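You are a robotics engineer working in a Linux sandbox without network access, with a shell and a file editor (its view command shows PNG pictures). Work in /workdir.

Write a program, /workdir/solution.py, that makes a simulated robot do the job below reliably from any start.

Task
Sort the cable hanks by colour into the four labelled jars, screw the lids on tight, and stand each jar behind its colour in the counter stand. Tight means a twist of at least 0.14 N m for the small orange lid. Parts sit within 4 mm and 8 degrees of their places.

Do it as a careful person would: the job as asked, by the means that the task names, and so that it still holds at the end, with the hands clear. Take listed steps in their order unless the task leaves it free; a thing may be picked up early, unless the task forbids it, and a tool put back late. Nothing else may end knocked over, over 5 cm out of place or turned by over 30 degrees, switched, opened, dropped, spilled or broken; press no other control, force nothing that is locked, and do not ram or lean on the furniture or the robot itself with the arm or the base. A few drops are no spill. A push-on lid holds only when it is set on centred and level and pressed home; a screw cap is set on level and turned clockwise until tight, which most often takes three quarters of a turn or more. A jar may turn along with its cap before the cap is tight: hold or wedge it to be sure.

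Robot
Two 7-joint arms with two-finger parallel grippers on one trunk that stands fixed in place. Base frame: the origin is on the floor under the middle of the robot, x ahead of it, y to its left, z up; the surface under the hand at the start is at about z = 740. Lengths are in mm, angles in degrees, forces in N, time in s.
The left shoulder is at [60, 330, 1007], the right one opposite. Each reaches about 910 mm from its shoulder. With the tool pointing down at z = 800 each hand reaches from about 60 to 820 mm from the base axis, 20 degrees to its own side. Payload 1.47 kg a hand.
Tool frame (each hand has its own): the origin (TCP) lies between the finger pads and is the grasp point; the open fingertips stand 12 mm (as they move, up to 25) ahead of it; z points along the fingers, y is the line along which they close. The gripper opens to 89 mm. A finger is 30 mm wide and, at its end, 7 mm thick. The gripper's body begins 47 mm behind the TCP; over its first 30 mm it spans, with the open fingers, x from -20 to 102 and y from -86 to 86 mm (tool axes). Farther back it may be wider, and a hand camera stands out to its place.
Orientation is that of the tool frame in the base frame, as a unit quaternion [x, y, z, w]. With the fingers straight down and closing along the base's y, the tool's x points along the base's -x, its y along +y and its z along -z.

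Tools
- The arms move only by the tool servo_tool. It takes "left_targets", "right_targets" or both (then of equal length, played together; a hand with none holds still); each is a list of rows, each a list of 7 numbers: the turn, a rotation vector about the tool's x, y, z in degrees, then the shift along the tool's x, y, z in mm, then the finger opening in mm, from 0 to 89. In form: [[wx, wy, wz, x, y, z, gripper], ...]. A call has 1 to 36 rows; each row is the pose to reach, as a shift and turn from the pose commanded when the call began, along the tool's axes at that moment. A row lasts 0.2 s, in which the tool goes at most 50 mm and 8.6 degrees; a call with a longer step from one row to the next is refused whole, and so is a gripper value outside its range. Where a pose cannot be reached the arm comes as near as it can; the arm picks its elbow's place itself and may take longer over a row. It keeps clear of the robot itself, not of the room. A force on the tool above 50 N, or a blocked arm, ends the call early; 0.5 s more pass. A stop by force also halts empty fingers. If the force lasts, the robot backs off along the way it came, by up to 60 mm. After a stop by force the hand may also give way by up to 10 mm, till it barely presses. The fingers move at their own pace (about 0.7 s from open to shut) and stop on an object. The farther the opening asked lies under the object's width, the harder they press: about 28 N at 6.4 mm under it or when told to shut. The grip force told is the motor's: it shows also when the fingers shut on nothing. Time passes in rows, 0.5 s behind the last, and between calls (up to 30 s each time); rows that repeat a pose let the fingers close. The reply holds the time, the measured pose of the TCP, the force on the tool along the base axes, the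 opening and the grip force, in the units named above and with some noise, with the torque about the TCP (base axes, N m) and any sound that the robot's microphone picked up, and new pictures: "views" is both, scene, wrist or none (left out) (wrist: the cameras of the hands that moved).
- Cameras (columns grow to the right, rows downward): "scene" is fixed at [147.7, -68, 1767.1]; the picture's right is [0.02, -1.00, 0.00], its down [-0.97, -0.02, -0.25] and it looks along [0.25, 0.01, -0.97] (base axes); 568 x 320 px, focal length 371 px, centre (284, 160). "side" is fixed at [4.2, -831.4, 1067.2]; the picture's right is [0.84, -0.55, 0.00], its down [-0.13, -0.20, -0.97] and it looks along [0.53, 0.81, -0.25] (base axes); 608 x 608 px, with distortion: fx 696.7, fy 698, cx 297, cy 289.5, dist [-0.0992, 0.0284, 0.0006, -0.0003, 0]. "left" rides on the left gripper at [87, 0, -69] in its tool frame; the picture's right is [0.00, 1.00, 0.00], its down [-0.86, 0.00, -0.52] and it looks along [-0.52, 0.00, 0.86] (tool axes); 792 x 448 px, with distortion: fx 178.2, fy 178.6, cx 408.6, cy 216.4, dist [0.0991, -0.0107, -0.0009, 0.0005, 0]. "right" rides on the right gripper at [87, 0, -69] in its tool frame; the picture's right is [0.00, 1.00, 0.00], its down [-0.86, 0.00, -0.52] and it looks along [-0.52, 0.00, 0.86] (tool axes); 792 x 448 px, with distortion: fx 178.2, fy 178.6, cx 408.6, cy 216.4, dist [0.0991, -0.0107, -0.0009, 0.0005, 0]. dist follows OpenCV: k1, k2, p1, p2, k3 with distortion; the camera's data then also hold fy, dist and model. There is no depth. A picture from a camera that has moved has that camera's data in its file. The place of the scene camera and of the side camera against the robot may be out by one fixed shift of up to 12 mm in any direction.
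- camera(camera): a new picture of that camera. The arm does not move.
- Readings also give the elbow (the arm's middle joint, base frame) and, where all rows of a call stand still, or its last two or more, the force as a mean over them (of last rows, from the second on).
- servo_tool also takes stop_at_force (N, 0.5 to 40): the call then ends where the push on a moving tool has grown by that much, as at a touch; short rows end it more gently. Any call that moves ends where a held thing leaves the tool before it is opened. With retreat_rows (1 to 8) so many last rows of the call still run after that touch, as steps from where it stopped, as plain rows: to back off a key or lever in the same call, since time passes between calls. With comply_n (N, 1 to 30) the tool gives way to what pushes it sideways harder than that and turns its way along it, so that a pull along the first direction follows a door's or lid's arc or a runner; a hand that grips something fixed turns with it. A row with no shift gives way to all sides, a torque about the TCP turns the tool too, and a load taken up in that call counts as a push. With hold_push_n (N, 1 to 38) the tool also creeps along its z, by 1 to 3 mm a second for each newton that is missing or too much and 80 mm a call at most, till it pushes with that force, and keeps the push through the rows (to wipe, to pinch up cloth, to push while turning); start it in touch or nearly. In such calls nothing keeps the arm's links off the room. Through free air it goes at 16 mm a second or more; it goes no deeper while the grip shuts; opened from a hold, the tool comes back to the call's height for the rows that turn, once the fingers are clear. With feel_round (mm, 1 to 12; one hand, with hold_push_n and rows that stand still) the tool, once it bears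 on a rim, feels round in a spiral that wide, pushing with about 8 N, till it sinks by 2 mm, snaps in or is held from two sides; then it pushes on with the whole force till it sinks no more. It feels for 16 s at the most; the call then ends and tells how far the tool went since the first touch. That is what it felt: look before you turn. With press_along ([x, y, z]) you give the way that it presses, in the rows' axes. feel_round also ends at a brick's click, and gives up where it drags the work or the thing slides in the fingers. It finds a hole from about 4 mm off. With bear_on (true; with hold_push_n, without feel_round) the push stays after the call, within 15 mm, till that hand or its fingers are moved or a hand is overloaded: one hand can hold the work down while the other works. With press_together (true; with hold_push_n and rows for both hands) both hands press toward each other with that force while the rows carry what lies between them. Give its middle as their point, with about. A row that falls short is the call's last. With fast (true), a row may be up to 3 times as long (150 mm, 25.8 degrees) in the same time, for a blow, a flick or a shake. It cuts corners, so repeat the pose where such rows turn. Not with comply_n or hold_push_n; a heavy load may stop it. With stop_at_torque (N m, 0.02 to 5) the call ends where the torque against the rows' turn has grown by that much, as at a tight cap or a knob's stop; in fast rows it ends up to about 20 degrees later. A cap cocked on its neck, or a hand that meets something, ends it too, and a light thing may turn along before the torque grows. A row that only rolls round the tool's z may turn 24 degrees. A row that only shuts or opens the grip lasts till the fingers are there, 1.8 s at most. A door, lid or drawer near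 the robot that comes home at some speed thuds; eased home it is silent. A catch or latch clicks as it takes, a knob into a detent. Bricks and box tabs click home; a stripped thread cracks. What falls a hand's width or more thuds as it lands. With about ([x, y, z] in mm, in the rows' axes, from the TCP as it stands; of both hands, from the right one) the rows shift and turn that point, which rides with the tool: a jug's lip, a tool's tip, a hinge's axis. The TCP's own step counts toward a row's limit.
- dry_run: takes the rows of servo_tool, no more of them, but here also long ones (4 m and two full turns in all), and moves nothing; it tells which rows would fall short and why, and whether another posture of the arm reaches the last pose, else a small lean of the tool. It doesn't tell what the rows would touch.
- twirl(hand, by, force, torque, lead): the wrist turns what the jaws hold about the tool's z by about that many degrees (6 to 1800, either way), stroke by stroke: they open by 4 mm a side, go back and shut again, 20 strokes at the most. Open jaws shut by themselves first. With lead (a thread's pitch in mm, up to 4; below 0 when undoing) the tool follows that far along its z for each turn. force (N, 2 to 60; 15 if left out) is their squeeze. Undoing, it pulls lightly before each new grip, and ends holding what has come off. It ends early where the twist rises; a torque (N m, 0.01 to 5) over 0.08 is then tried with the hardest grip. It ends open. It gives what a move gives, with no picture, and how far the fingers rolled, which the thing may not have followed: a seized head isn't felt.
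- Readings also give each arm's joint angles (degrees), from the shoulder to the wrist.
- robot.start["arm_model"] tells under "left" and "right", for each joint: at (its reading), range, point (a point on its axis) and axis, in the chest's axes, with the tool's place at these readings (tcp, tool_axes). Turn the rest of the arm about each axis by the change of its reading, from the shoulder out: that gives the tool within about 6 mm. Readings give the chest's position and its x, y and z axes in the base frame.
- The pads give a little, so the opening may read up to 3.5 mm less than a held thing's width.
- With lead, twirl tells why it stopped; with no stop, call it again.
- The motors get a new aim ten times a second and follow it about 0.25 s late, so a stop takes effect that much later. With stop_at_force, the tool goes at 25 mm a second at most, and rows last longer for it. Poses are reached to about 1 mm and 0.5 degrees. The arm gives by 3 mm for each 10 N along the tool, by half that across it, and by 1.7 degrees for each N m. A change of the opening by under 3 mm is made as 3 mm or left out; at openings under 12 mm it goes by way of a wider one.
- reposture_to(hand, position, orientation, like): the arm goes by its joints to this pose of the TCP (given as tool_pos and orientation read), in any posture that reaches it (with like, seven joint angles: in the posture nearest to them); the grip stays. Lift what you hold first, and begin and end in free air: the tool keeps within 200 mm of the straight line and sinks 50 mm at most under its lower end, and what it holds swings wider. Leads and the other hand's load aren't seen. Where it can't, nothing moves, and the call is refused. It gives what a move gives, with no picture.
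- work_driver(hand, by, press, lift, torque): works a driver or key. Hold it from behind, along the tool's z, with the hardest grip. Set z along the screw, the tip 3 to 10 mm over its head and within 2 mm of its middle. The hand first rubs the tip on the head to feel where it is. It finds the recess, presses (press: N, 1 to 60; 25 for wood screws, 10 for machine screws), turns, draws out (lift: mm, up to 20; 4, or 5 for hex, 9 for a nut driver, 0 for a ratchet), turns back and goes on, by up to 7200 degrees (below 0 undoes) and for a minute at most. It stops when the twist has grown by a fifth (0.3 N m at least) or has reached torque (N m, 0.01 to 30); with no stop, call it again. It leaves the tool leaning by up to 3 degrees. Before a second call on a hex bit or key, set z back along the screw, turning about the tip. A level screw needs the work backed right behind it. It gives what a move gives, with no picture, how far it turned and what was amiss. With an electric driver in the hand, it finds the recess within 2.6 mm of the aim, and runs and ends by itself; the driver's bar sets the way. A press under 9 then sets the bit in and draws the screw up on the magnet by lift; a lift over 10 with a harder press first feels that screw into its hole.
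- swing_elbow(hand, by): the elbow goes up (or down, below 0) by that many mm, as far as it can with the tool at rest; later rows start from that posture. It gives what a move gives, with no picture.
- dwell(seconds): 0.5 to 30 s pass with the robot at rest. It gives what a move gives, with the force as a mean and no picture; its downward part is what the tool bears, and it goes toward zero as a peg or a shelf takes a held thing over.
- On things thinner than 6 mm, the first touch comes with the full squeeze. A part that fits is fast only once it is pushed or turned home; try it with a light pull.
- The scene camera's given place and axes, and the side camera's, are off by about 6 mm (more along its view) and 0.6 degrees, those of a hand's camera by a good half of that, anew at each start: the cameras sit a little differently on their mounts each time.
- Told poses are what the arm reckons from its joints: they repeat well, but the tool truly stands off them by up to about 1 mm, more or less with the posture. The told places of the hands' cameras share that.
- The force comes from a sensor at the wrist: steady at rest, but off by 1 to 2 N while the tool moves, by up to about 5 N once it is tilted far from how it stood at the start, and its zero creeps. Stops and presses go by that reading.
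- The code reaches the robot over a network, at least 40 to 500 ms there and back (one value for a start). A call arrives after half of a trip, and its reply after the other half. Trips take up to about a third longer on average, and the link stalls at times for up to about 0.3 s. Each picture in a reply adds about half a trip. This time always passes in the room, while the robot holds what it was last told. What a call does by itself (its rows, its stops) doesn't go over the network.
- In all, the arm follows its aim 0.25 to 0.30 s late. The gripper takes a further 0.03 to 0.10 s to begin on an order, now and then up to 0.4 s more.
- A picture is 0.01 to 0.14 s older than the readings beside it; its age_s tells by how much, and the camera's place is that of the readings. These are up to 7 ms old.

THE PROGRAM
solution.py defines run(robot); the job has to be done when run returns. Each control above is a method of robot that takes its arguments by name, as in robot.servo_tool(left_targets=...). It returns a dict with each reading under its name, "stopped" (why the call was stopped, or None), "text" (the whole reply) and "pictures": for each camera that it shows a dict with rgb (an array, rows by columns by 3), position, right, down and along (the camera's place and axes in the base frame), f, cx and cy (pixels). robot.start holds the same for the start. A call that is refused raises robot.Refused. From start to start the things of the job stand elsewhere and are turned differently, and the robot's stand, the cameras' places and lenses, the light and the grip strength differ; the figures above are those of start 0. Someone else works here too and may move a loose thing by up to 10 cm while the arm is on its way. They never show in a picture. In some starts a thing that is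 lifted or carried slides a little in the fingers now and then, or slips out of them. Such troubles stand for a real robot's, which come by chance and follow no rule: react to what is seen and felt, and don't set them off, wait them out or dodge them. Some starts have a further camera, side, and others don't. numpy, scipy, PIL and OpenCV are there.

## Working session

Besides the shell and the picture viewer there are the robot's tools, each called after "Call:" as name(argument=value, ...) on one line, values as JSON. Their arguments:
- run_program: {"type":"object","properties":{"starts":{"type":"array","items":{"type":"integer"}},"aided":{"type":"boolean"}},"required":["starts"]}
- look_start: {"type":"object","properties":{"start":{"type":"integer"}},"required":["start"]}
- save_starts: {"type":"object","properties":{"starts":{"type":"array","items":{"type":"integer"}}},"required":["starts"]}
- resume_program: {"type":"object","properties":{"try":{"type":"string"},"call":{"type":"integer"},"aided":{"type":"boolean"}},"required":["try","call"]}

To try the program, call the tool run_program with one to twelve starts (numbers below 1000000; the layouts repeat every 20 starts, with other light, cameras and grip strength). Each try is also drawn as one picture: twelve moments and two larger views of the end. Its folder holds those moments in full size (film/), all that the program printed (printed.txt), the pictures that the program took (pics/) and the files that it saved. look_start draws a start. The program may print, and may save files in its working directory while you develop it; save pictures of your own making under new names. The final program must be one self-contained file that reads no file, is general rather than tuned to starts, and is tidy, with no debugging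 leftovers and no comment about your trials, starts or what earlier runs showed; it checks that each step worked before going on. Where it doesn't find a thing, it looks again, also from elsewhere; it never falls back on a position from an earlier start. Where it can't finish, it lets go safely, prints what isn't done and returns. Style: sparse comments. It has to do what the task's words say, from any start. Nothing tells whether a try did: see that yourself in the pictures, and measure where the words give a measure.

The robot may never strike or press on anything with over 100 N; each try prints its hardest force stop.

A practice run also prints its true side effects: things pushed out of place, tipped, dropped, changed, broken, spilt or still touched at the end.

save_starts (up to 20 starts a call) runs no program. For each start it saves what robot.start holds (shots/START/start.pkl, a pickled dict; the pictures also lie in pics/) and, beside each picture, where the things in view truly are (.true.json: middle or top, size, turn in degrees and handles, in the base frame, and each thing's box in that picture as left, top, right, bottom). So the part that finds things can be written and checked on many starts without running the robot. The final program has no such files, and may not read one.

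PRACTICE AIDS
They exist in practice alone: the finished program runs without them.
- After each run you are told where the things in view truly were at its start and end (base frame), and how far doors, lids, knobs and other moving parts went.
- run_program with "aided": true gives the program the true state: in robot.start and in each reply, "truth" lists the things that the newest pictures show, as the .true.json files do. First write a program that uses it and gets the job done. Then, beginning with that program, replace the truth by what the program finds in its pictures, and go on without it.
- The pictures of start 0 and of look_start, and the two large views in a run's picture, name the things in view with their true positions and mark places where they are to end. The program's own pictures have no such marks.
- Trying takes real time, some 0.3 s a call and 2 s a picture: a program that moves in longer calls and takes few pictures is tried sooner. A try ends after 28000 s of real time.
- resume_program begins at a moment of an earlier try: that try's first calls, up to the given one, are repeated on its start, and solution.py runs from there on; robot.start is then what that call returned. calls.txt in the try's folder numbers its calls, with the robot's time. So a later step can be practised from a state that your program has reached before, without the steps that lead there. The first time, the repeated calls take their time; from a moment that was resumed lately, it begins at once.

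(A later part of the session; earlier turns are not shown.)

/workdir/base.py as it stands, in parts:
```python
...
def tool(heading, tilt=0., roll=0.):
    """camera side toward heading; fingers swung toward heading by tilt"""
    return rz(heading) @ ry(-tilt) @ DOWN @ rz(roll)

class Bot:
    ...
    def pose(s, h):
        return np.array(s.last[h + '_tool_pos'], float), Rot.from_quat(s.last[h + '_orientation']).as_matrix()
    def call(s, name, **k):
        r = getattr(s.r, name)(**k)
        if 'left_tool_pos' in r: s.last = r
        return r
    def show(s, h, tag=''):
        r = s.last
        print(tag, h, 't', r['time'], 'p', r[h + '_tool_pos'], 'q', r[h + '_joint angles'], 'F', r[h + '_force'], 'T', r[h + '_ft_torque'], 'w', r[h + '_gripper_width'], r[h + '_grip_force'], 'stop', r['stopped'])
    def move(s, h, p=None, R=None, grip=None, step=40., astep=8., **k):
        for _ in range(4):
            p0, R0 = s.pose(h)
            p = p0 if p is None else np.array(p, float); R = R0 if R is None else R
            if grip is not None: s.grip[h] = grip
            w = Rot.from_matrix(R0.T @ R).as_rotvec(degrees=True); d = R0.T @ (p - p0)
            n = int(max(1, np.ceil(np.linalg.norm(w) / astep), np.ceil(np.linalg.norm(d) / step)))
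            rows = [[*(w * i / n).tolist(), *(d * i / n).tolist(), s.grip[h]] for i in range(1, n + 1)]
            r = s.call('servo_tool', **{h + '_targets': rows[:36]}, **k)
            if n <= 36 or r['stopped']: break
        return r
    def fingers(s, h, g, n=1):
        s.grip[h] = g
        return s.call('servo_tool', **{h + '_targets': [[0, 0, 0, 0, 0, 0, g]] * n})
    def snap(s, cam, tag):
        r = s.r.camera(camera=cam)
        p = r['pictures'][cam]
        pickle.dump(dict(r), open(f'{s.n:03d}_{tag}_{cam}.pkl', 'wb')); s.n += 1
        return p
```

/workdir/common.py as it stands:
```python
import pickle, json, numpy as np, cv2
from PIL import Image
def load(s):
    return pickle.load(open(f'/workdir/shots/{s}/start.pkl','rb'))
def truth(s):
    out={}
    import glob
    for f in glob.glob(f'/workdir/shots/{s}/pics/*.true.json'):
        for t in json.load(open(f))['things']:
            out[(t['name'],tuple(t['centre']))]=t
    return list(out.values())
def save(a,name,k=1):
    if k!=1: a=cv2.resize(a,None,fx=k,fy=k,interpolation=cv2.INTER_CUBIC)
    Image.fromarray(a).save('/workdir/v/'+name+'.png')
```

View /workdir/v/a.png

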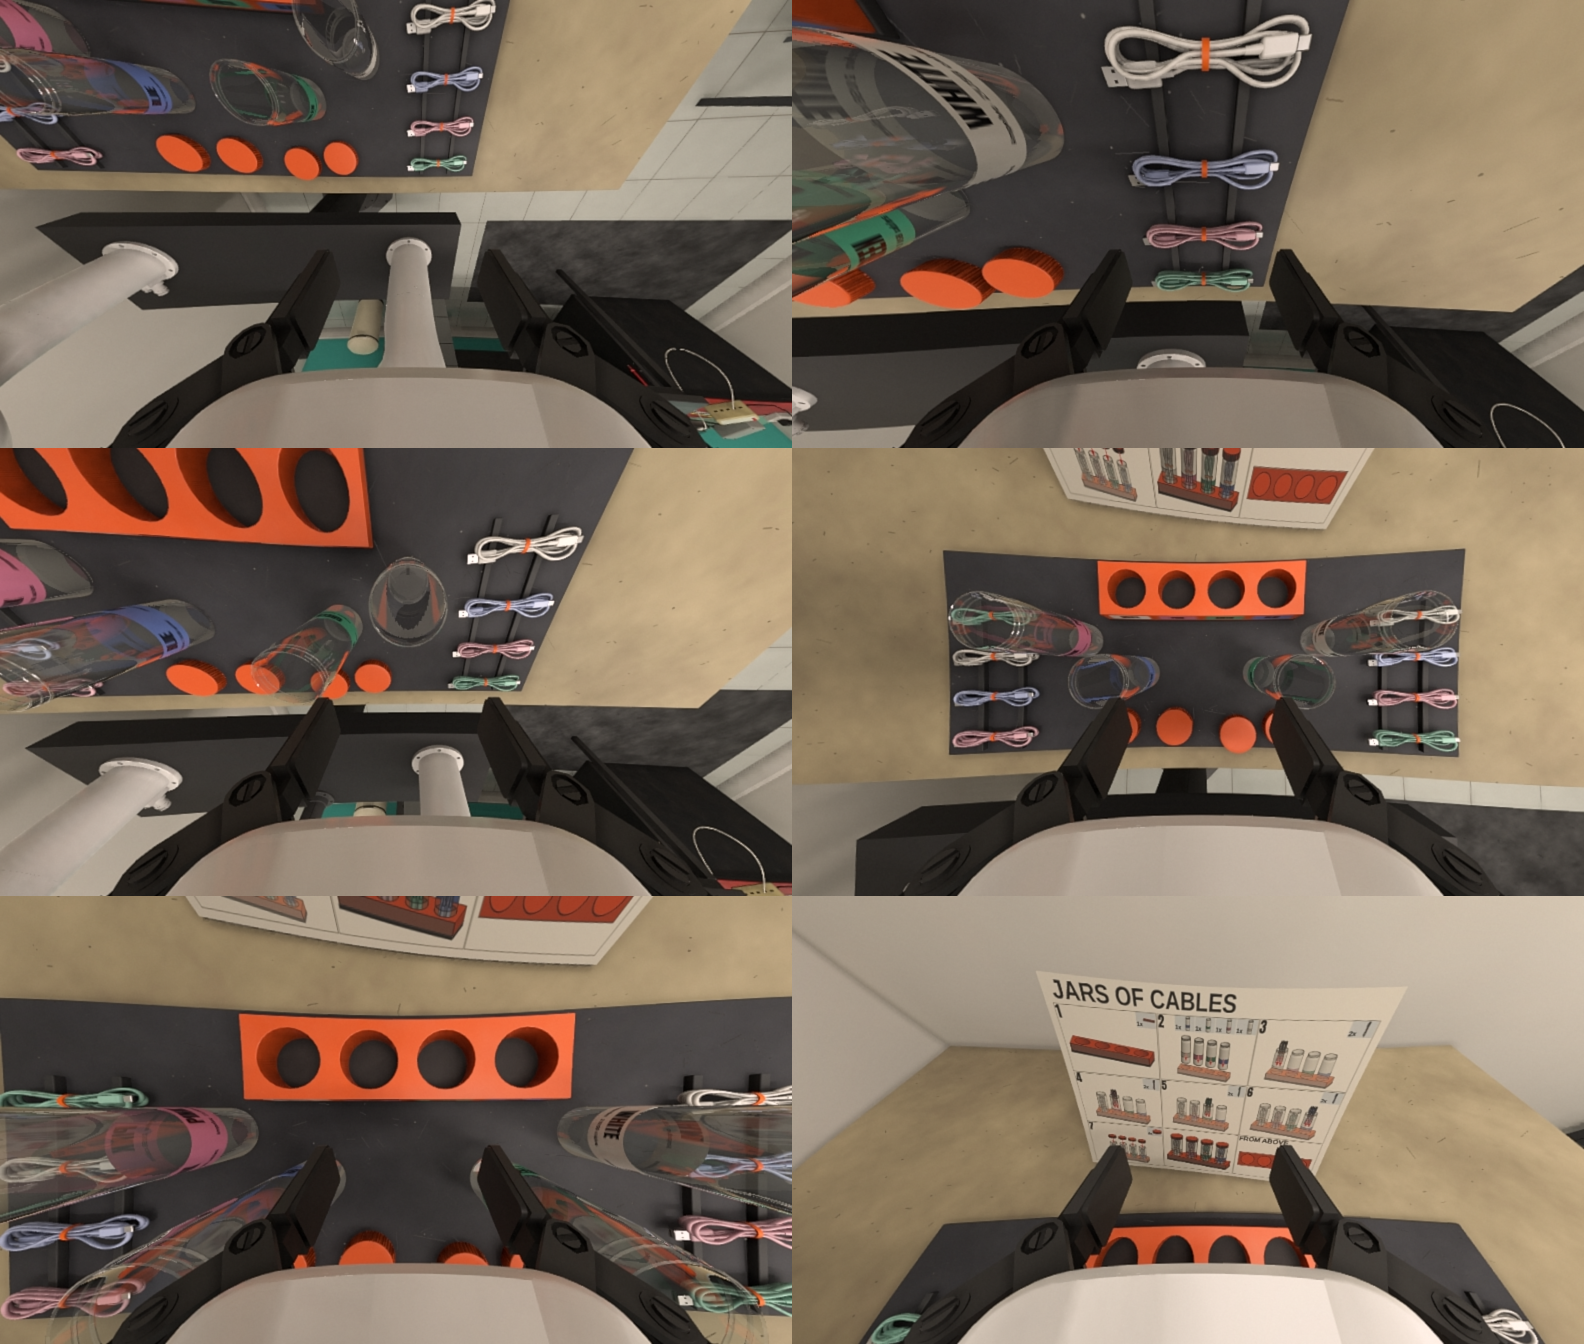

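View /workdir/v/board.png

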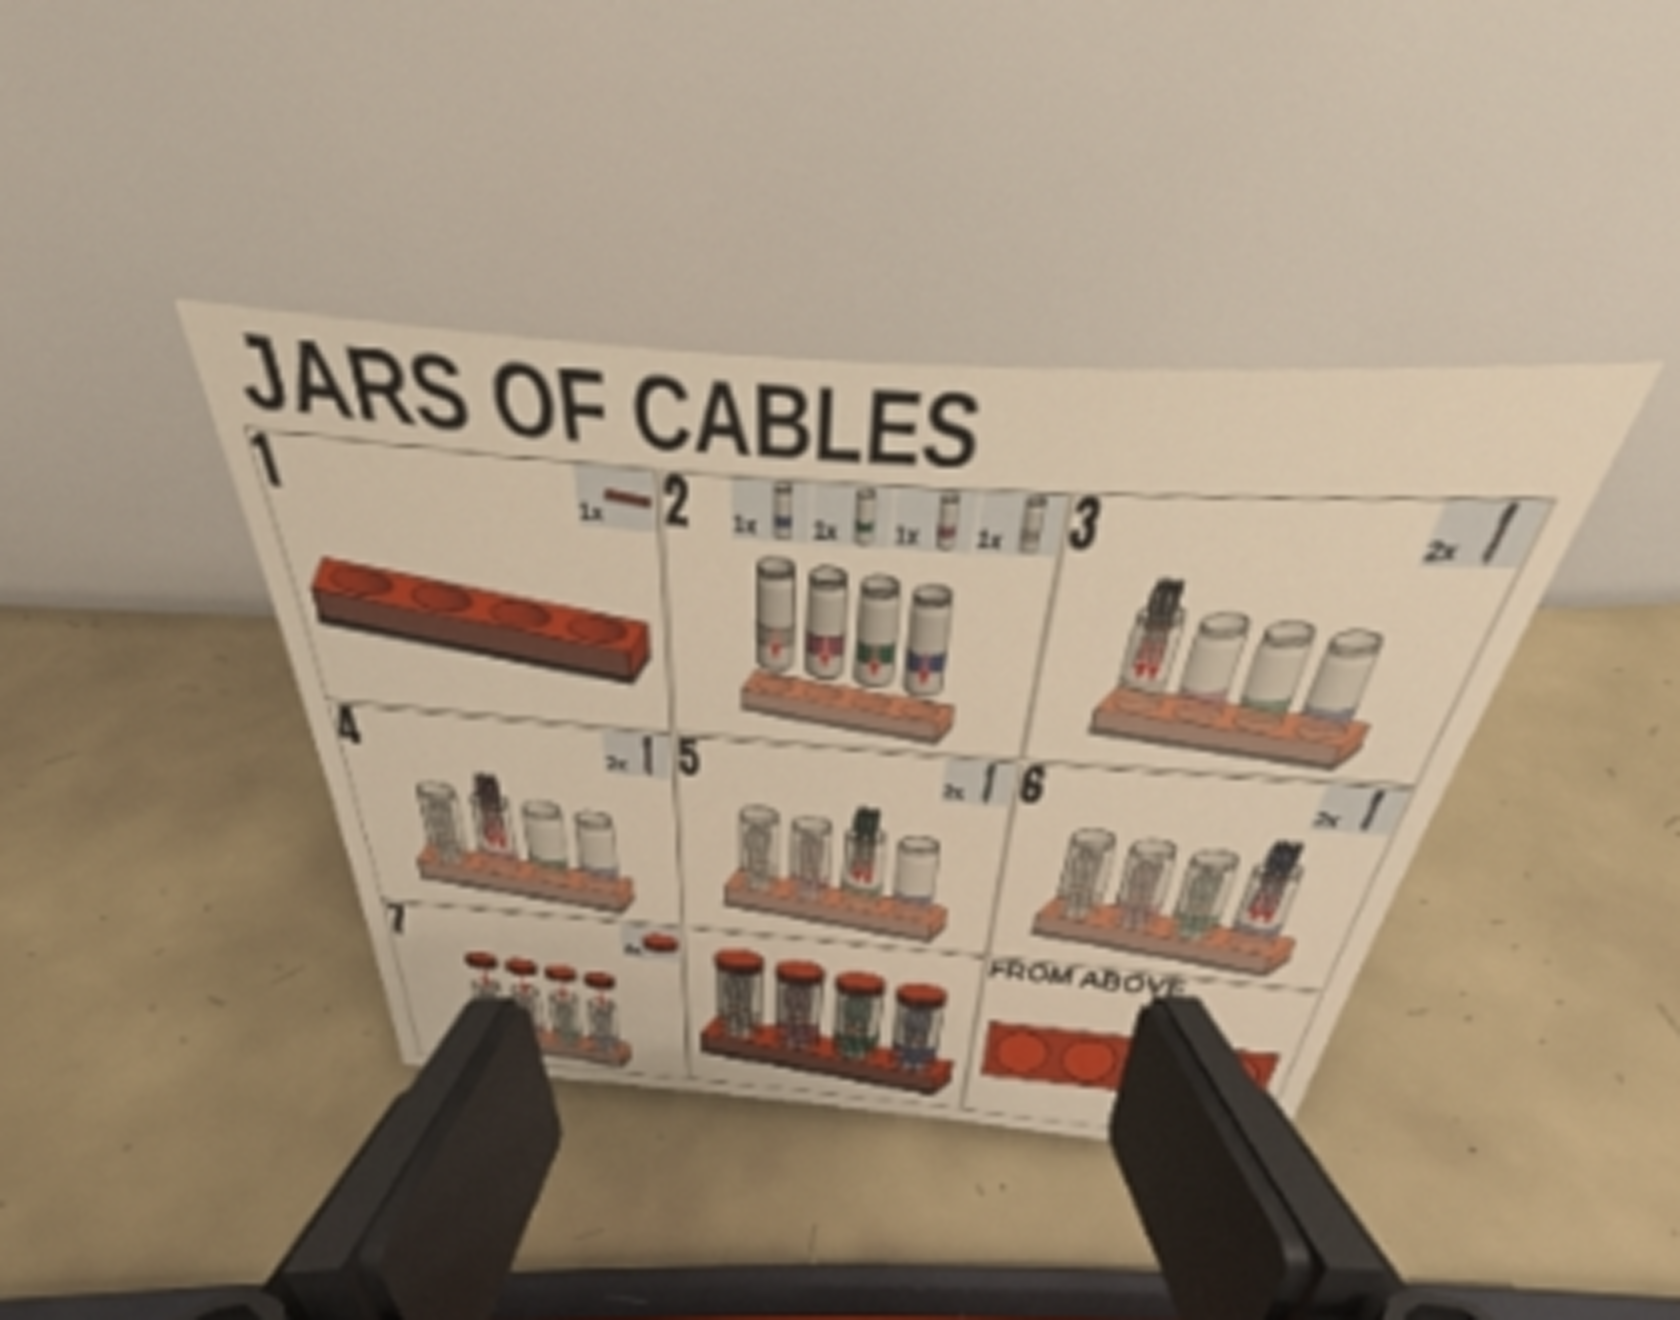

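```bash
cd /workdir; cat > exp2.py <<'E'
def T(b, name, near):
    c=[t for t in b.last['truth'] if t['name'].startswith(name)]
    return min(c,key=lambda t:np.linalg.norm(np.array(t['centre'])[:2]-np.array(near)[:2]))
def hank(b,h,col,jar,heading,off,alpha=30,g=38):
    sg=1 if h=='left' else -1
    t=T(b,col+' cable',[400,sg*400]); c=np.array(t['centre']); hd=t['yaw'] if sg>0 else t['yaw']-180
    u=np.array([np.cos(np.radians(hd)),np.sin(np.radians(hd)),0])
    p=c+u*g; p[2]=752+ 25*np.cos(np.radians(alpha))+15*np.sin(np.radians(alpha))-3
    b.move(h,[p[0],p[1],1000],tool(hd,0),grip=45); b.show(h,'above')
    b.move(h,p+[0,0,60],tool(hd,-alpha)); b.show(h,'above')
    b.move(h,p,stop_at_force=5); b.show(h,'down')
    b.fingers(h,0,2); b.show(h,'grip'); b.snap(h,'grip'); b.snap('side','grip')
    b.move(h,p+[0,0,60]); b.show(h,'up'); print(T(b,col+' cable',p))
    b.move(h,[p[0],p[1],1030]); b.show(h,'up')
    b.move(h,[p[0],p[1],1030],tool(heading,0)); b.show(h,'up')
    j=np.array(T(b,col+' labelled',p)['centre'])
    R=tool(heading,90-alpha)
    v=np.array([np.cos(np.radians(heading)),np.sin(np.radians(heading)),0])
    q=j+v*off; q[2]=1030
    b.move(h,q,R); b.show(h,'over');  b.snap(h,'over'); b.snap('side','over'); t=T(b,col+' cable',q); print(t)
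    d=np.array(t['centre'])-b.pose(h)[0]; print(d)
    q[:2]-=d[:2]; q[2]=1000; b.move(h,q,R); q[2]=918
    b.move(h,q,R,stop_at_force=2); b.show(h,'in');  b.snap(h,'in'); b.snap('side','in');print(T(b,col+' cable',q))
    r=b.fingers(h,45,2); print(r['text'][-200:]); b.snap(h,'rel'); b.snap('side','rel');print([t for t in b.last['truth'] if t['name'].startswith(col)])
    q[2]=1000; b.move(h,q,R); b.snap(h,'up')
    b.move(h,[330,sg*330,1050],tool(0)); b.show(h,'home')
def run(robot):
    b = Bot(robot)
    r = b.call('reposture_to', hand='right', position=[330,-330,1050], orientation=Rot.from_matrix(tool(0)).as_quat().tolist(), like=[0,-20,0,60,0,80,0])
    r = b.call('reposture_to', hand='left', position=[330,330,1050], orientation=Rot.from_matrix(tool(0)).as_quat().tolist(), like=[-20,-20,0,60,0,80,0])
    hank(b,'right','green',0,0,8)
    hank(b,'left','green',0,0,-8)
E
cat base.py exp2.py > solution.py
```

```text
(no output)
```

Call:
run_program(starts=[0], aided=true)

```text
start 0: the program ran to its end; ended at 71 s after 46 calls; force stops 0; side effects: none; picture: runs/004_start0/film.png
truly, at the start (base frame, mm): white labelled jar middle [473.0, -260.0, 818.0], turned -90.0 degrees; white cable hank middle [444.0, 255.0, 762.0], turned 94.0 degrees; white cable hank middle [506.0, -385.0, 762.0], turned 94.0 degrees; pink labelled jar middle [473.0, 130.0, 818.0], turned -65.0 degrees; pink cable hank middle [320.0, 255.0, 762.0], turned 94.0 degrees; pink cable hank middle [382.0, -385.0, 762.0], turned 94.0 degrees; green labelled jar middle [418.0, -165.0, 818.0], turned -40.0 degrees; green cable hank middle [506.0, 255.0, 762.0], turned 94.0 degrees; green cable hank middle [320.0, -385.0, 762.0], turned 94.0 degrees; blue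 labelled jar middle [418.0, 35.0, 818.0], turned -15.0 degrees; blue cable hank middle [382.0, 255.0, 762.0], turned 94.0 degrees; blue cable hank middle [444.0, -385.0, 762.0], turned 94.0 degrees; small orange lid middle [328.0, 70.0, 756.0], turned 90.0 degrees; small orange lid middle [328.0, -20.0, 756.0], turned 120.0 degrees; small orange lid middle [316.0, -126.0, 756.0], turned 83.0 degrees; small orange lid middle [328.0, -200.0, 756.0], turned -180.0 degrees
truly, at the end (base frame, mm): white labelled jar middle [473.0, -260.0, 818.0], turned -90.0 degrees; white cable hank middle [444.0, 255.0, 762.0], turned 94.0 degrees; white cable hank middle [506.0, -385.0, 762.0], turned 94.0 degrees; pink labelled jar middle [473.0, 130.0, 818.0], turned -65.0 degrees; pink cable hank middle [320.0, 255.0, 762.0], turned 94.0 degrees; pink cable hank middle [382.0, -385.0, 762.0], turned 94.0 degrees; green labelled jar middle [418.0, -165.0, 818.0], turned -40.0 degrees; green cable hank middle [429.0, -172.0, 808.0], turned -15.0 degrees; green cable hank middle [412.0, -154.0, 808.0], turned -21.0 degrees; blue labelled jar middle [418.0, 35.0, 818.0], turned -15.0 degrees; blue cable hank middle [382.0, 255.0, 762.0], turned 94.0 degrees; blue cable hank middle [444.0, -385.0, 762.0], turned 94.0 degrees; small orange lid middle [328.0, 70.0, 756.0], turned 90.0 degrees; small orange lid middle [328.0, -20.0, 756.0], turned 120.0 degrees; small orange lid middle [316.0, -126.0, 756.0], turned 83.0 degrees; small orange lid middle [328.0, -200.0, 756.0], turned -180.0 degrees
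w 44.8 0.1 stop None
above left t 42.2 p [504.1, 292.7, 838.4] q [-114.5, -46.2, 95.9, 127.1, 75.3, 84.6, 37.8] F [0.4, 0.1, 0.7] T [0.04, 0.04, -0.03] w 44.8 0.1 stop None
down left t 45.3 p [504.0, 294.5, 779.2] q [-120.3, -50.4, 105.3, 127.4, 81.9, 81.1, 32.9] F [0.2, 0.2, 2.9] T [0.02, 0.06, 0.01] w 44.8 0.4 stop None
grip left t 46.8 p [501.7, 295.5, 779.8] q [-120.2, -50.4, 105.0, 127.6, 81.4, 81.3, 32.7] F [-4.6, 2.5, 7.3] T [0.04, 0.21, -0.08] w 21.2 27.9 stop None
up left t 48.4 p [505.1, 291.7, 836.4] q [-114.3, -46.6, 96.1, 127.1, 75.8, 84.4, 37.4] F [0.2, 0.2, 0.5] T [0.04, 0.02, -0.03] w 21.2 27.4 stop None
{'name': 'green cable hank', 'centre': [506.0, 250.0, 821.0], 'size': [14.0, 28.0, 113.0], 'yaw': -6.0, 'tilt': 89, 'foot_top_z': [810.0, 831.0]}
up left t 50.1 p [503.0, 293.1, 1030.4] q [-102.8, -38.7, 71.0, 113.2, 60.4, 101.4, 52.8] F [0.0, 0.1, 0.2] T [0.05, 0.0, -0.01] w 21.2 28.0 stop None
up left t 53.6 p [503.4, 292.8, 1029.8] q [-85.2, -36.4, 70.9, 111.7, 34.3, 83.1, -22.9] F [0.6, -0.4, 0.2] T [0.06, 0.09, 0.0] w 21.2 28.7 stop None
over left t 58.1 p [409.7, -164.6, 1030.8] q [-42.2, -48.8, 93.8, 113.3, -8.8, 31.7, 74.3] F [-0.2, 1.2, 0.7] T [-0.08, 0.12, -0.15] w 21.2 27.6 stop None
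{'name': 'green cable hank', 'centre': [412.0, -154.0, 808.0], 'size': [14.0, 28.0, 113.0], 'yaw': -21.0, 'tilt': 8, 'foot_top_z': [750.0, 866.0]}
[   2.3   10.6 -222.8]
in left t 63.5 p [407.8, -175.7, 917.4] q [-49.1, -57.0, 105.5, 115.4, -10.3, 23.5, 86.6] F [-0.3, 1.0, 1.0] T [-0.07, 0.14, -0.12] w 21.2 28.0 stop None
{'name': 'green cable hank', 'centre': [423.0, -174.0, 876.0], 'size': [14.0, 28.0, 113.0], 'yaw': -10.0, 'tilt': 175, 'foot_top_z': [819.0, 934.0]}
.1]
right_elbow: [-2.8, -564.0, 1180.1]
left joints allow a turn about the tool's z of: [290.0, 0.0]
chest position: [0.0, -0.0, 1006.9]
chest axes: [[1.0, 0.0, 0.0], [0.0, 1.0, 0.0], [0.0, 0.0, 1.0]]
[{'name': 'green labelled jar', 'centre': [418.0, -165.0, 818.0], 'size': [55.0, 55.0, 140.0], 'yaw': -40.0, 'tilt': 0, 'foot_top_z': [748.0, 888.0]}, {'name': 'green cable hank', 'centre': [429.0, -172.0, 808.0], 'size': [14.0, 28.0, 113.0], 'yaw': -15.0, 'tilt': 177, 'foot_top_z': [751.0, 865.0]}, {'name': 'green cable hank', 'centre': [412.0, -154.0, 808.0], 'size': [14.0, 28.0, 113.0], 'yaw': -21.0, 'tilt': 8, 'foot_top_z': [750.0, 866.0]}]
home left t 70.7 p [328.1, 329.7, 1048.8] q [7.7, -42.1, -5.3, 138.8, -3.6, 83.3, 4.1] F [0.1, -0.2, 0.2] T [0.03, 0.02, 0.0] w 44.8 0.1 stop None
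```

```bash
cd /workdir; d=$(ls -d runs/* | tail -1); cut -c1-700 $d/printed.txt; ls $d/pics | grep png | tr '\n' ' '
```

```text
above right t 10.5 p [321.7, -423.0, 1000.3] q [34.6, -54.7, -38.4, 143.5, -30.5, 85.3, 99.4] F [-0.2, 0.2, 0.1] T [-0.03, -0.02, 0.0] w 45.2 0.0 stop None
above right t 12.2 p [323.2, -423.3, 837.6] q [44.5, -56.0, -82.9, 149.9, -32.5, 64.4, 81.8] F [-0.1, 0.1, 0.6] T [-0.04, -0.02, 0.02] w 45.2 0.1 stop None
down right t 15.6 p [323.3, -422.8, 779.6] q [51.5, -53.9, -96.3, 151.1, -39.1, 54.9, 80.6] F [-0.8, -0.2, 1.2] T [-0.05, -0.06, -0.01] w 45.2 0.0 stop stopped in row 2 (right hand): the force on the tool changed by as much as was asked; the commanded pose now lies on the row's line, as far along as the tool got
grip right t 16.9 p [323.7, -423.7, 780.9] q [51.5, -53.7, -96.0, 151.1, -39.0, 55.0, 80.8] F [0.0, -1.6, 3.2] T [0.01, -0.11, -0.03] w 26.4 27.6 stop None
up right t 18.6 p [321.7, -421.9, 837.1] q [44.1, -55.1, -82.6, 150.4, -32.0, 64.0, 81.6] F [0.1, -0.2, -0.1] T [0.03, 0.01, 0.03] w 26.4 28.0 stop None
{'name': 'green cable hank', 'centre': [319.0, -383.0, 819.0], 'size': [14.0, 28.0, 113.0], 'yaw': 180.0, 'tilt': 90, 'foot_top_z': [811.0, 826.0]}
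up right t 20.3 p [321.9, -422.8, 1029.7] q [40.2, -57.9, -55.0, 132.3, -14.3, 90.7, 88.8] F [-0.4, -0.2, 0.4] T [-0.02, -0.06, -0.01] w 26.4 27.7 stop None
up right t 23.4 p [322.8, -423.2, 1030.2] q [59.2, -70.9, -43.3, 136.2, -41.8, 103.9, 29.8] F [-0.2, 0.2, -0.3] T [-0.03, -0.03, 0.0] w 26.4 27.5 stop None
over right t 25.8 p [426.7, -164.6, 1031.1] q [67.9, -48.8, -28.1, 160.7, -92.7, 51.6, 98.2] F [-0.5, 0.4, 0.1] T [0.02, 0.01, 0.01] w 26.4 27.9 stop None
{'name': 'green cable hank', 'centre': [445.0, -164.0, 991.0], 'size': [14.0, 28.0, 113.0], 'yaw': -3.0, 'tilt': 1, 'foot_top_z': [934.0, 1048.0]}
[ 18.3   0.6 -40.1]
in right t 31.2 p [406.7, -165.7, 917.8] q [69.8, -35.1, -33.8, 168.3, -112.2, 49.2, 124.7] F [-0.2, 0.3, 0.4] T [0.03, 0.08, 0.02] w 26.4 28.5 stop None
{'name': 'green cable hank', 'centre': [425.0, -166.0, 878.0], 'size': [14.0, 28.0, 113.0], 'yaw': -3.0, 'tilt': 1, 'foot_top_z': [821.0, 935.0]}
right_elbow: [41.1, -465.0, 1272.0]
right joints allow a turn about the tool's z of: [100.0, -310.0]
chest position: [0.0, -0.0, 1006.9]
chest axes: [[1.0, 0.0, 0.0], [0.0, 1.0, 0.0], [0.0, 0.0, 1.0]]
[{'name': 'green labelled jar', 'centre': [418.0, -165.0, 818.0], 'size': [55.0, 55.0, 140.0], 'yaw': -40.0, 'tilt': 0, 'foot_top_z': [748.0, 888.0]}, {'name': 'green cable hank', 'centre': [506.0, 255.0, 762.0], 'size': [14.0, 28.0, 113.0], 'yaw': 94.0, 'tilt': 90, 'foot_top_z': [755.0, 769.0]}, {'name': 'green cable hank', 'centre': [412.0, -154.0, 808.0], 'size': [14.0, 28.0, 113.0], 'yaw': -21.0, 'tilt': 8, 'foot_top_z': [750.0, 866.0]}]
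home right t 37.4 p [331.2, -330.1, 1049.9] q [67.2, -62.5, -38.2, 135.7, -34.0, 98.5, 41.2] F [0.0, -0.3, -0.1] T [0.03, 0.01, 0.01] w 44.8 0.0 stop None
above left t 40.5 p [503.2, 292.6, 999.7] q [-95.3, -56.7, 69.9, 113.3, 51.7, 93.0, 58.7] F [0.1, -0.2, 0.5] T [0.02, 0.01, -0.01] w 44.8 0.1 stop None
above left t 42.2 p [504.1, 292.7, 838.4] q [-114.5, -46.2, 95.9, 127.1, 75.3, 84.6, 37.8] F [0.4, 0.1, 0.7] T [0.04, 0.04, -0.03] w 44.8 0.1 stop None
down left t 45.3 p [504.0, 294.5, 779.2] q [-120.3, -50.4, 105.3, 127.4, 81.9, 81.1, 32.9] F [0.2, 0.2, 2.9] T [0.02, 0.06, 0.01] w 44.8 0.4 stop None
grip left t 46.8 p [501.7, 295.5, 779.8] q [-120.2, -50.4, 105.0, 127.6, 81.4, 81.3, 32.7] F [-4.6, 2.5, 7.3] T [0.04, 0.21, -0.08] w 21.2 27.9 stop None
up left t 48.4 p [505.1, 291.7, 836.4] q [-114.3, -46.6, 96.1, 127.1, 75.8, 84.4, 37.4] F [0.2, 0.2, 0.5] T [0.04, 0.02, -0.03] w 21.2 27.4 stop None
{'name': 'green cable hank', 'centre': [506.0, 250.0, 821.0], 'size': [14.0, 28.0, 113.0], 'yaw': -6.0, 'tilt': 89, 'foot_top_z': [810.0, 831.0]}
up left t 50.1 p [503.0, 293.1, 1030.4] q [-102.8, -38.7, 71.0, 113.2, 60.4, 101.4, 52.8] F [0.0, 0.1, 0.2] T [0.05, 0.0, -0.01] w 21.2 28.0 stop None
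up left t 53.6 p [503.4, 292.8, 1029.8] q [-85.2, -36.4, 70.9, 111.7, 34.3, 83.1, -22.9] F [0.6, -0.4, 0.2] T [0.06, 0.09, 0.0] w 21.2 28.7 stop None
over left t 58.1 p [409.7, -164.6, 1030.8] q [-42.2, -48.8, 93.8, 113.3, -8.8, 31.7, 74.3] F [-0.2, 1.2, 0.7] T [-0.08, 0.12, -0.15] w 21.2 27.6 stop None
{'name': 'green cable hank', 'centre': [412.0, -154.0, 808.0], 'size': [14.0, 28.0, 113.0], 'yaw': -21.0, 'tilt': 8, 'foot_top_z': [750.0, 866.0]}
[   2.3   10.6 -222.8]
in left t 63.5 p [407.8, -175.7, 917.4] q [-49.1, -57.0, 105.5, 115.4, -10.3, 23.5, 86.6] F [-0.3, 1.0, 1.0] T [-0.07, 0.14, -0.12] w 21.2 28.0 stop None
{'name': 'green cable hank', 'centre': [423.0, -174.0, 876.0], 'size': [14.0, 28.0, 113.0], 'yaw': -10.0, 'tilt': 175, 'foot_top_z': [819.0, 934.0]}
.1]
right_elbow: [-2.8, -564.0, 1180.1]
left joints allow a turn about the tool's z of: [290.0, 0.0]
chest position: [0.0, -0.0, 1006.9]
chest axes: [[1.0, 0.0, 0.0], [0.0, 1.0, 0.0], [0.0, 0.0, 1.0]]
[{'name': 'green labelled jar', 'centre': [418.0, -165.0, 818.0], 'size': [55.0, 55.0, 140.0], 'yaw': -40.0, 'tilt': 0, 'foot_top_z': [748.0, 888.0]}, {'name': 'green cable hank', 'centre': [429.0, -172.0, 808.0], 'size': [14.0, 28.0, 113.0], 'yaw': -15.0, 'tilt': 177, 'foot_top_z': [751.0, 865.0]}, {'name': 'green cable hank', 'centre': [412.0, -154.0, 808.0], 'size': [14.0, 28.0, 113.0], 'yaw': -21.0, 'tilt': 8, 'foot_top_z': [750.0, 866.0]}]
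home left t 70.7 p [328.1, 329.7, 1048.8] q [7.7, -42.1, -5.3, 138.8, -3.6, 83.3, 4.1] F [0.1, -0.2, 0.2] T [0.03, 0.02, 0.0] w 44.8 0.1 stop None
000_left.png 000_right.png 000_scene.png 000_side.png 009_right.png 010_side.png 016_right.png 017_side.png 021_right.png 022_side.png 024_right.png 025_side.png 027_right.png 035_left.png 036_side.png 042_left.png 043_side.png 047_left.png 048_side.png 051_left.png 052_side.png 054_left.png 
```

```bash
cd /workdir; python3 -c "
from common import *
d='runs/004_start0/pics/'
L=lambda n:np.array(Image.open(d+n+'.png').convert('RGB'))
ims=[L(n) for n in ['009_right','016_right','021_right','027_right','035_left','042_left','047_left','054_left']]
save(np.vstack([np.hstack(ims[r*2:r*2+2]) for r in range(4)]),'a')
ims=[L(n) for n in ['010_side','017_side','022_side','036_side','048_side','052_side']]
save(np.vstack([np.hstack(ims[r*3:r*3+3]) for r in range(2)]),'b')
"
```

```text
(no output)
```

View /workdir/v/a.png

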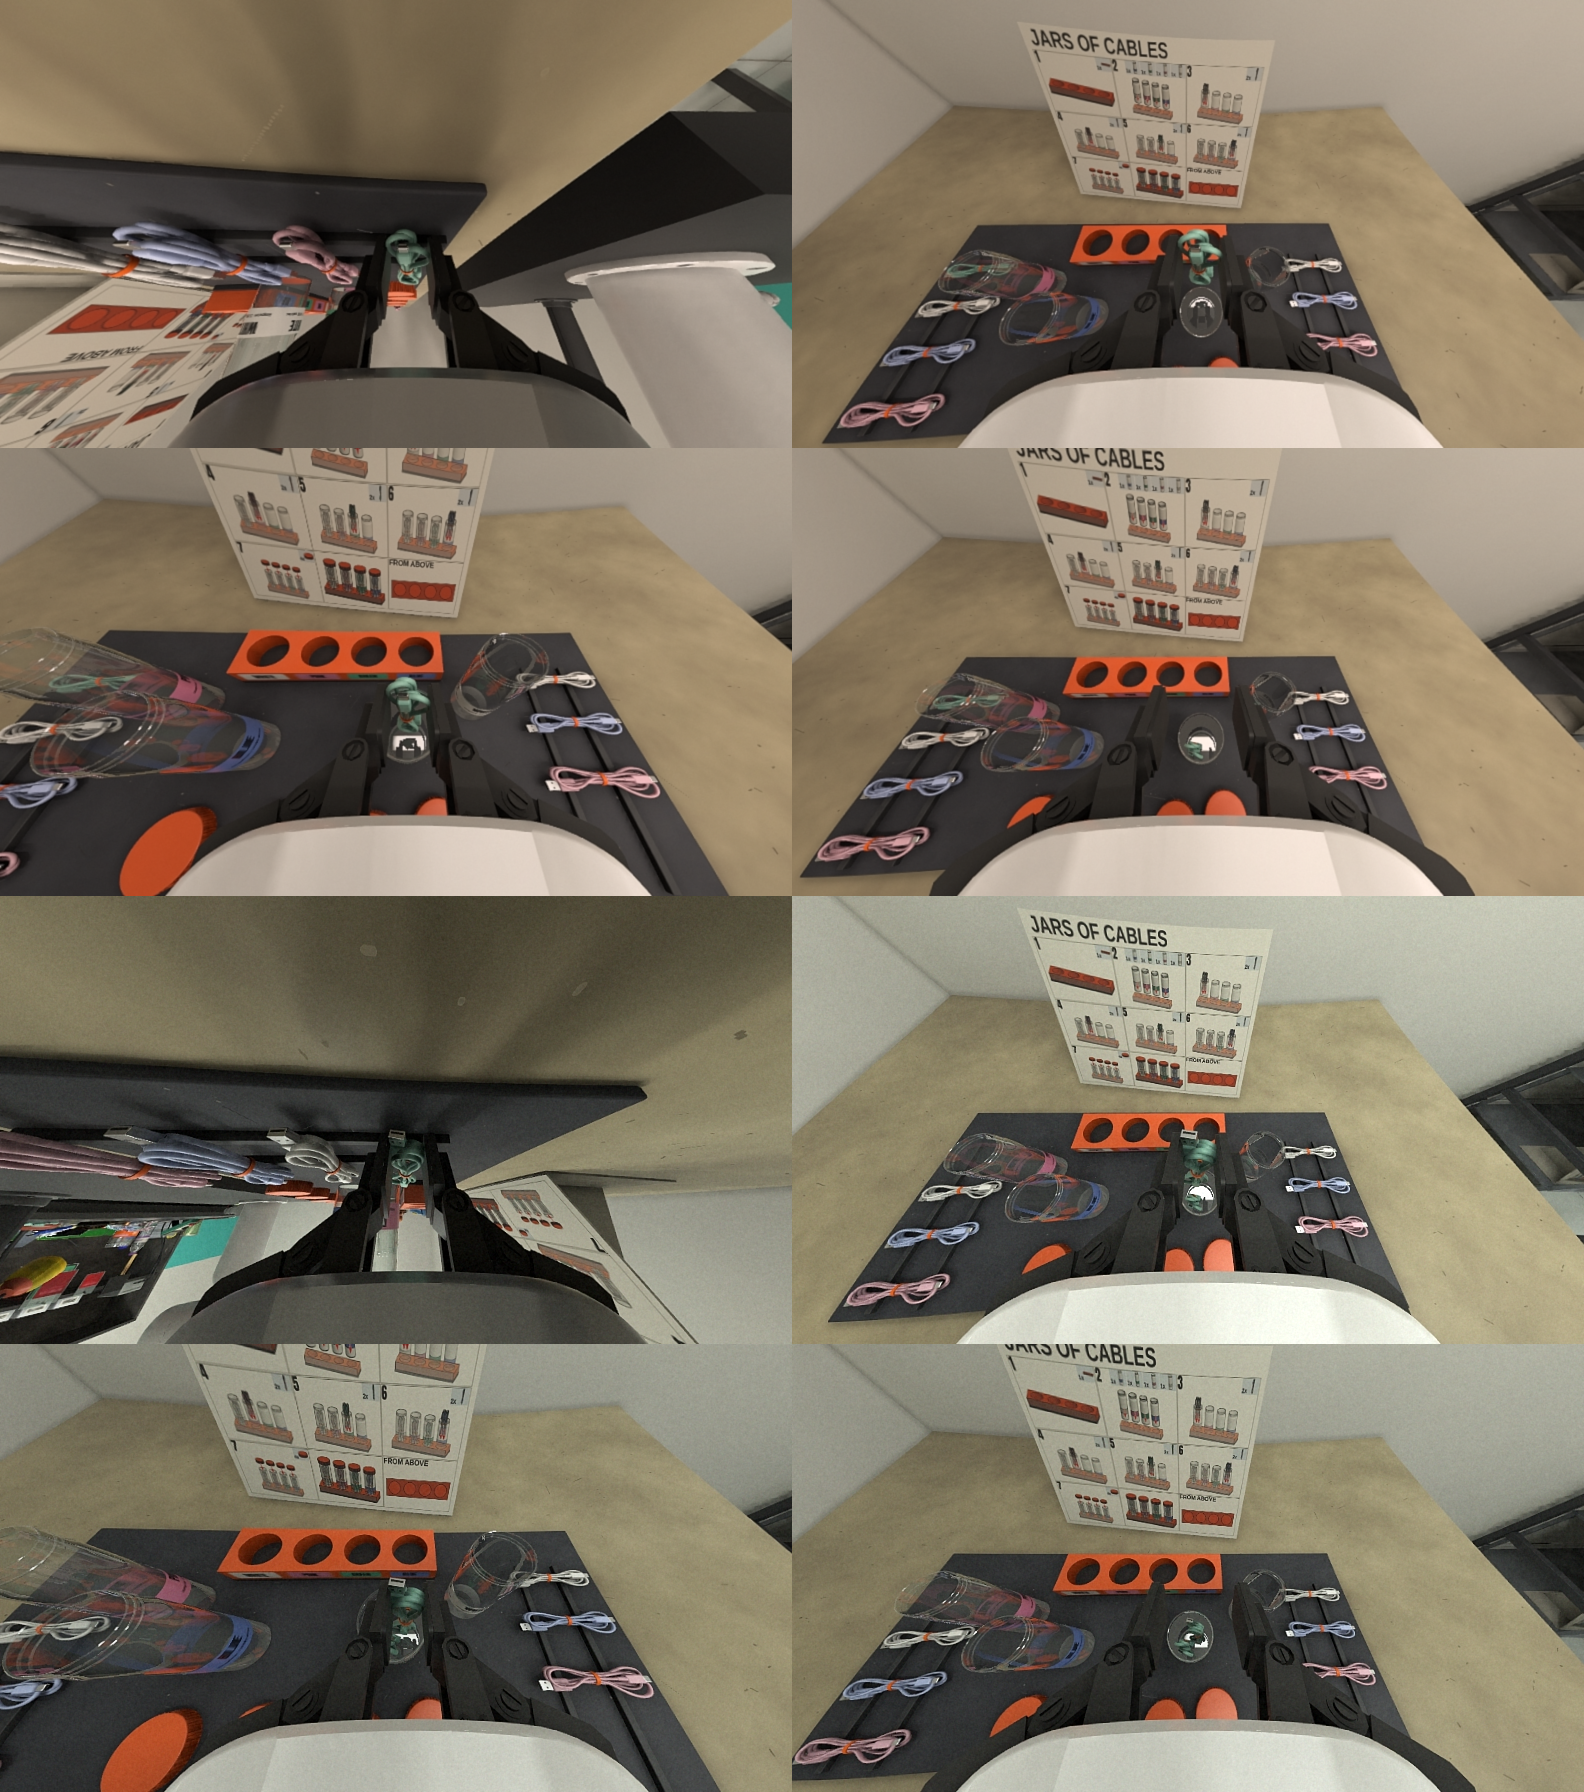

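View /workdir/v/b.png

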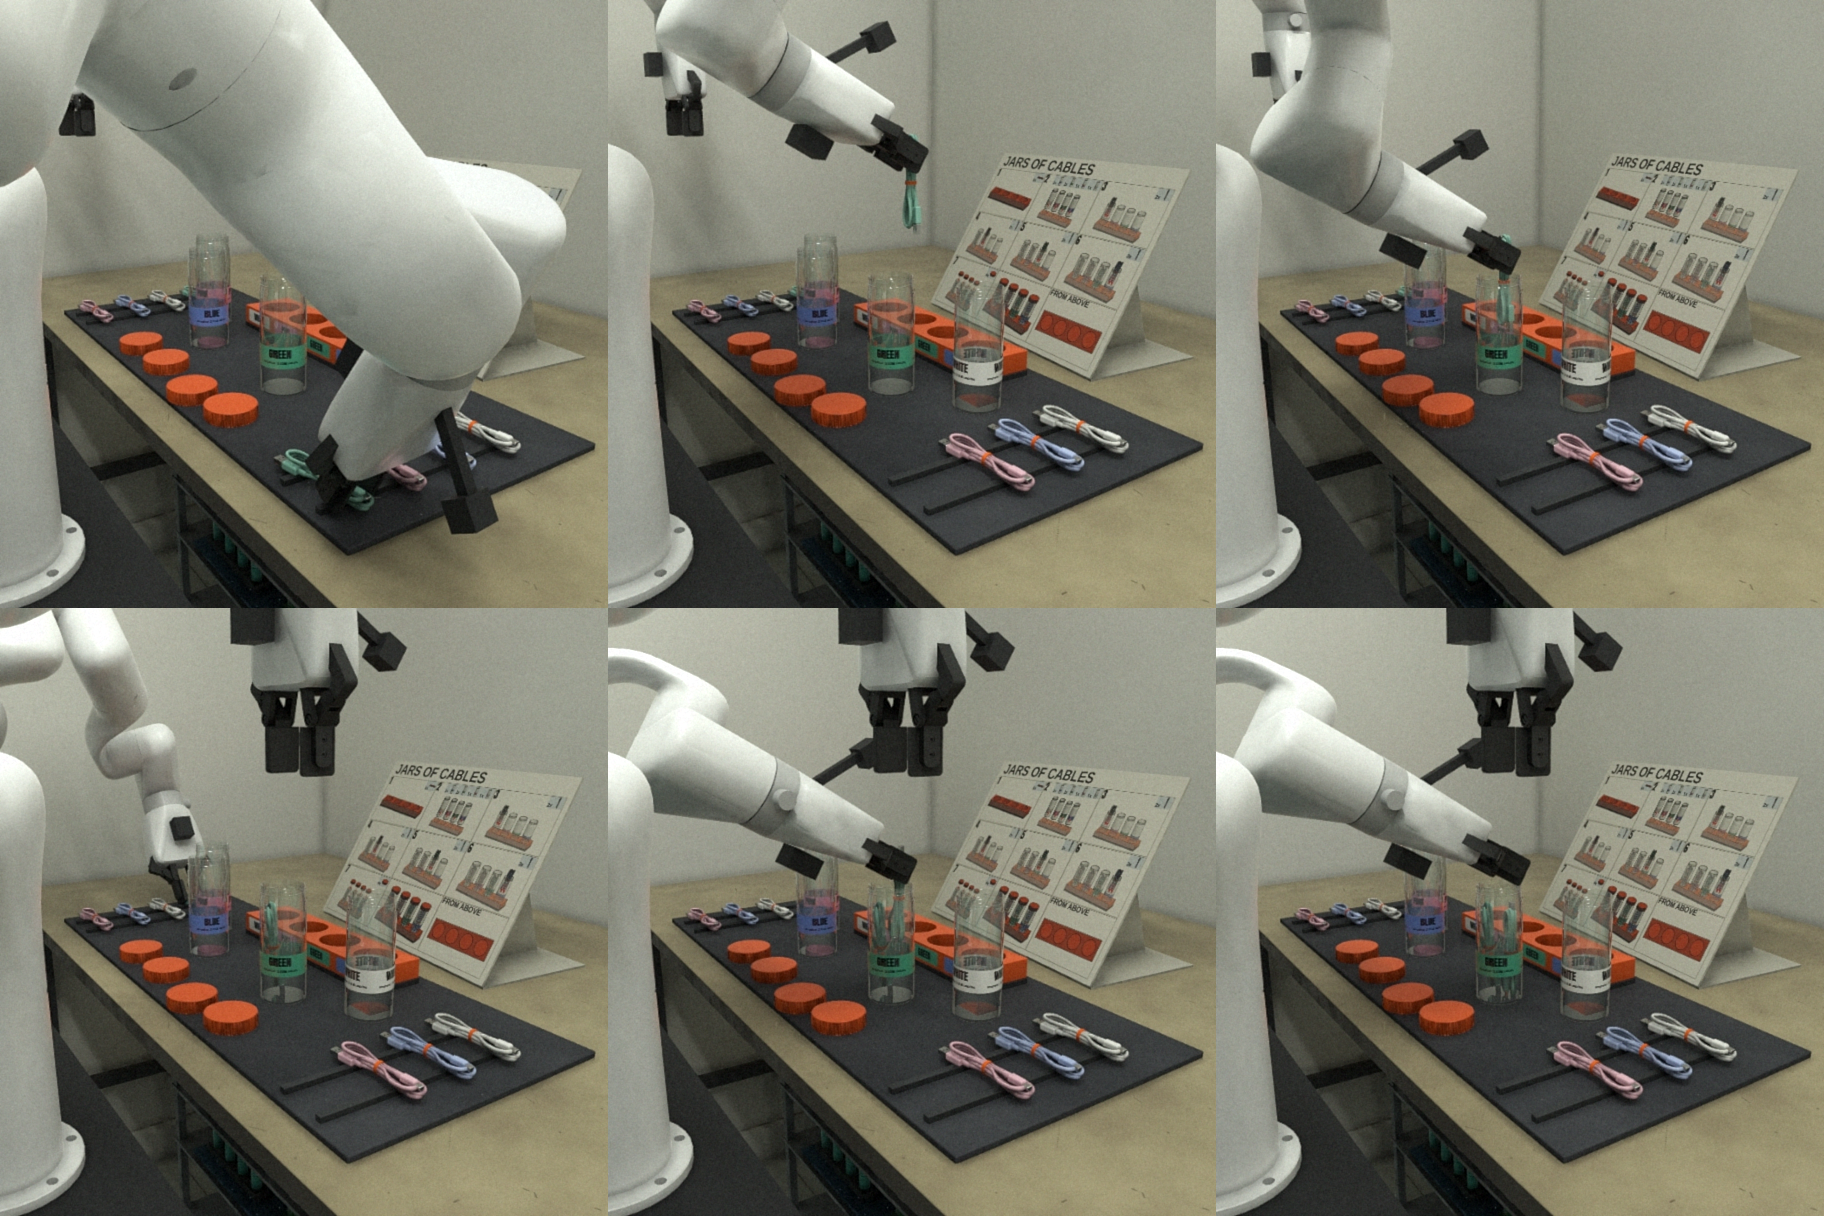

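```bash
cd /workdir; cat > exp3.py <<'E'
def T(b, name, near):
    c=[t for t in b.last['truth'] if name in t['name']]
    return min(c,key=lambda t:np.linalg.norm(np.array(t['centre'])[:2]-np.array(near)[:2]))
def rep(b,h,tag,j):
    b.show(h,tag); b.r.camera(camera='side'); b.call('dwell',seconds=0.5)
    l=T(b,'lid',j); k=T(b,'jar',j)
    print('     lid',l['centre'],l['yaw'],l['tilt'],'jar',k['centre'],k['yaw'],k['tilt'], 'F',b.last[h+'_force'],b.last[h+'_ft_torque'])
def run(robot):
    b = Bot(robot); h='right'
    r = b.call('reposture_to', hand='right', position=[330,-330,1050], orientation=Rot.from_matrix(tool(0)).as_quat().tolist(), like=[0,-20,0,60,0,80,0])
    l=np.array(T(b,'lid',[328,-200])['centre']); j=np.array(T(b,'green lab',[328,-200])['centre'])
    b.move(h,[l[0],l[1],950],tool(-90),grip=80)
    b.move(h,[l[0],l[1],790]); b.move(h,[l[0],l[1],755],stop_at_force=4); b.show(h,'mat')
    b.move(h,[l[0],l[1],768]); b.fingers(h,0,2); b.show(h,'grip')
    b.move(h,[l[0],l[1],940]); b.show(h,'up'); b.snap(h,'lid')
    b.move(h,[j[0],j[1],940],tool(120)); b.move(h,[j[0],j[1],915]); rep(b,h,'over',j); b.snap(h,'over')
    b.move(h,[j[0],j[1],885],stop_at_force=4,step=3); rep(b,h,'on',j)
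    for i in range(9):
        r=b.call('servo_tool',right_targets=[[0,0,10*k,0,0,0,0] for k in range(1,5)],hold_push_n=6,stop_at_torque=0.25)
        print(r['text'].split('right_elbow')[1].split('chest')[0]); rep(b,h,'turn',j)
E
cat base.py exp3.py > solution.py
```

```text
(no output)
```

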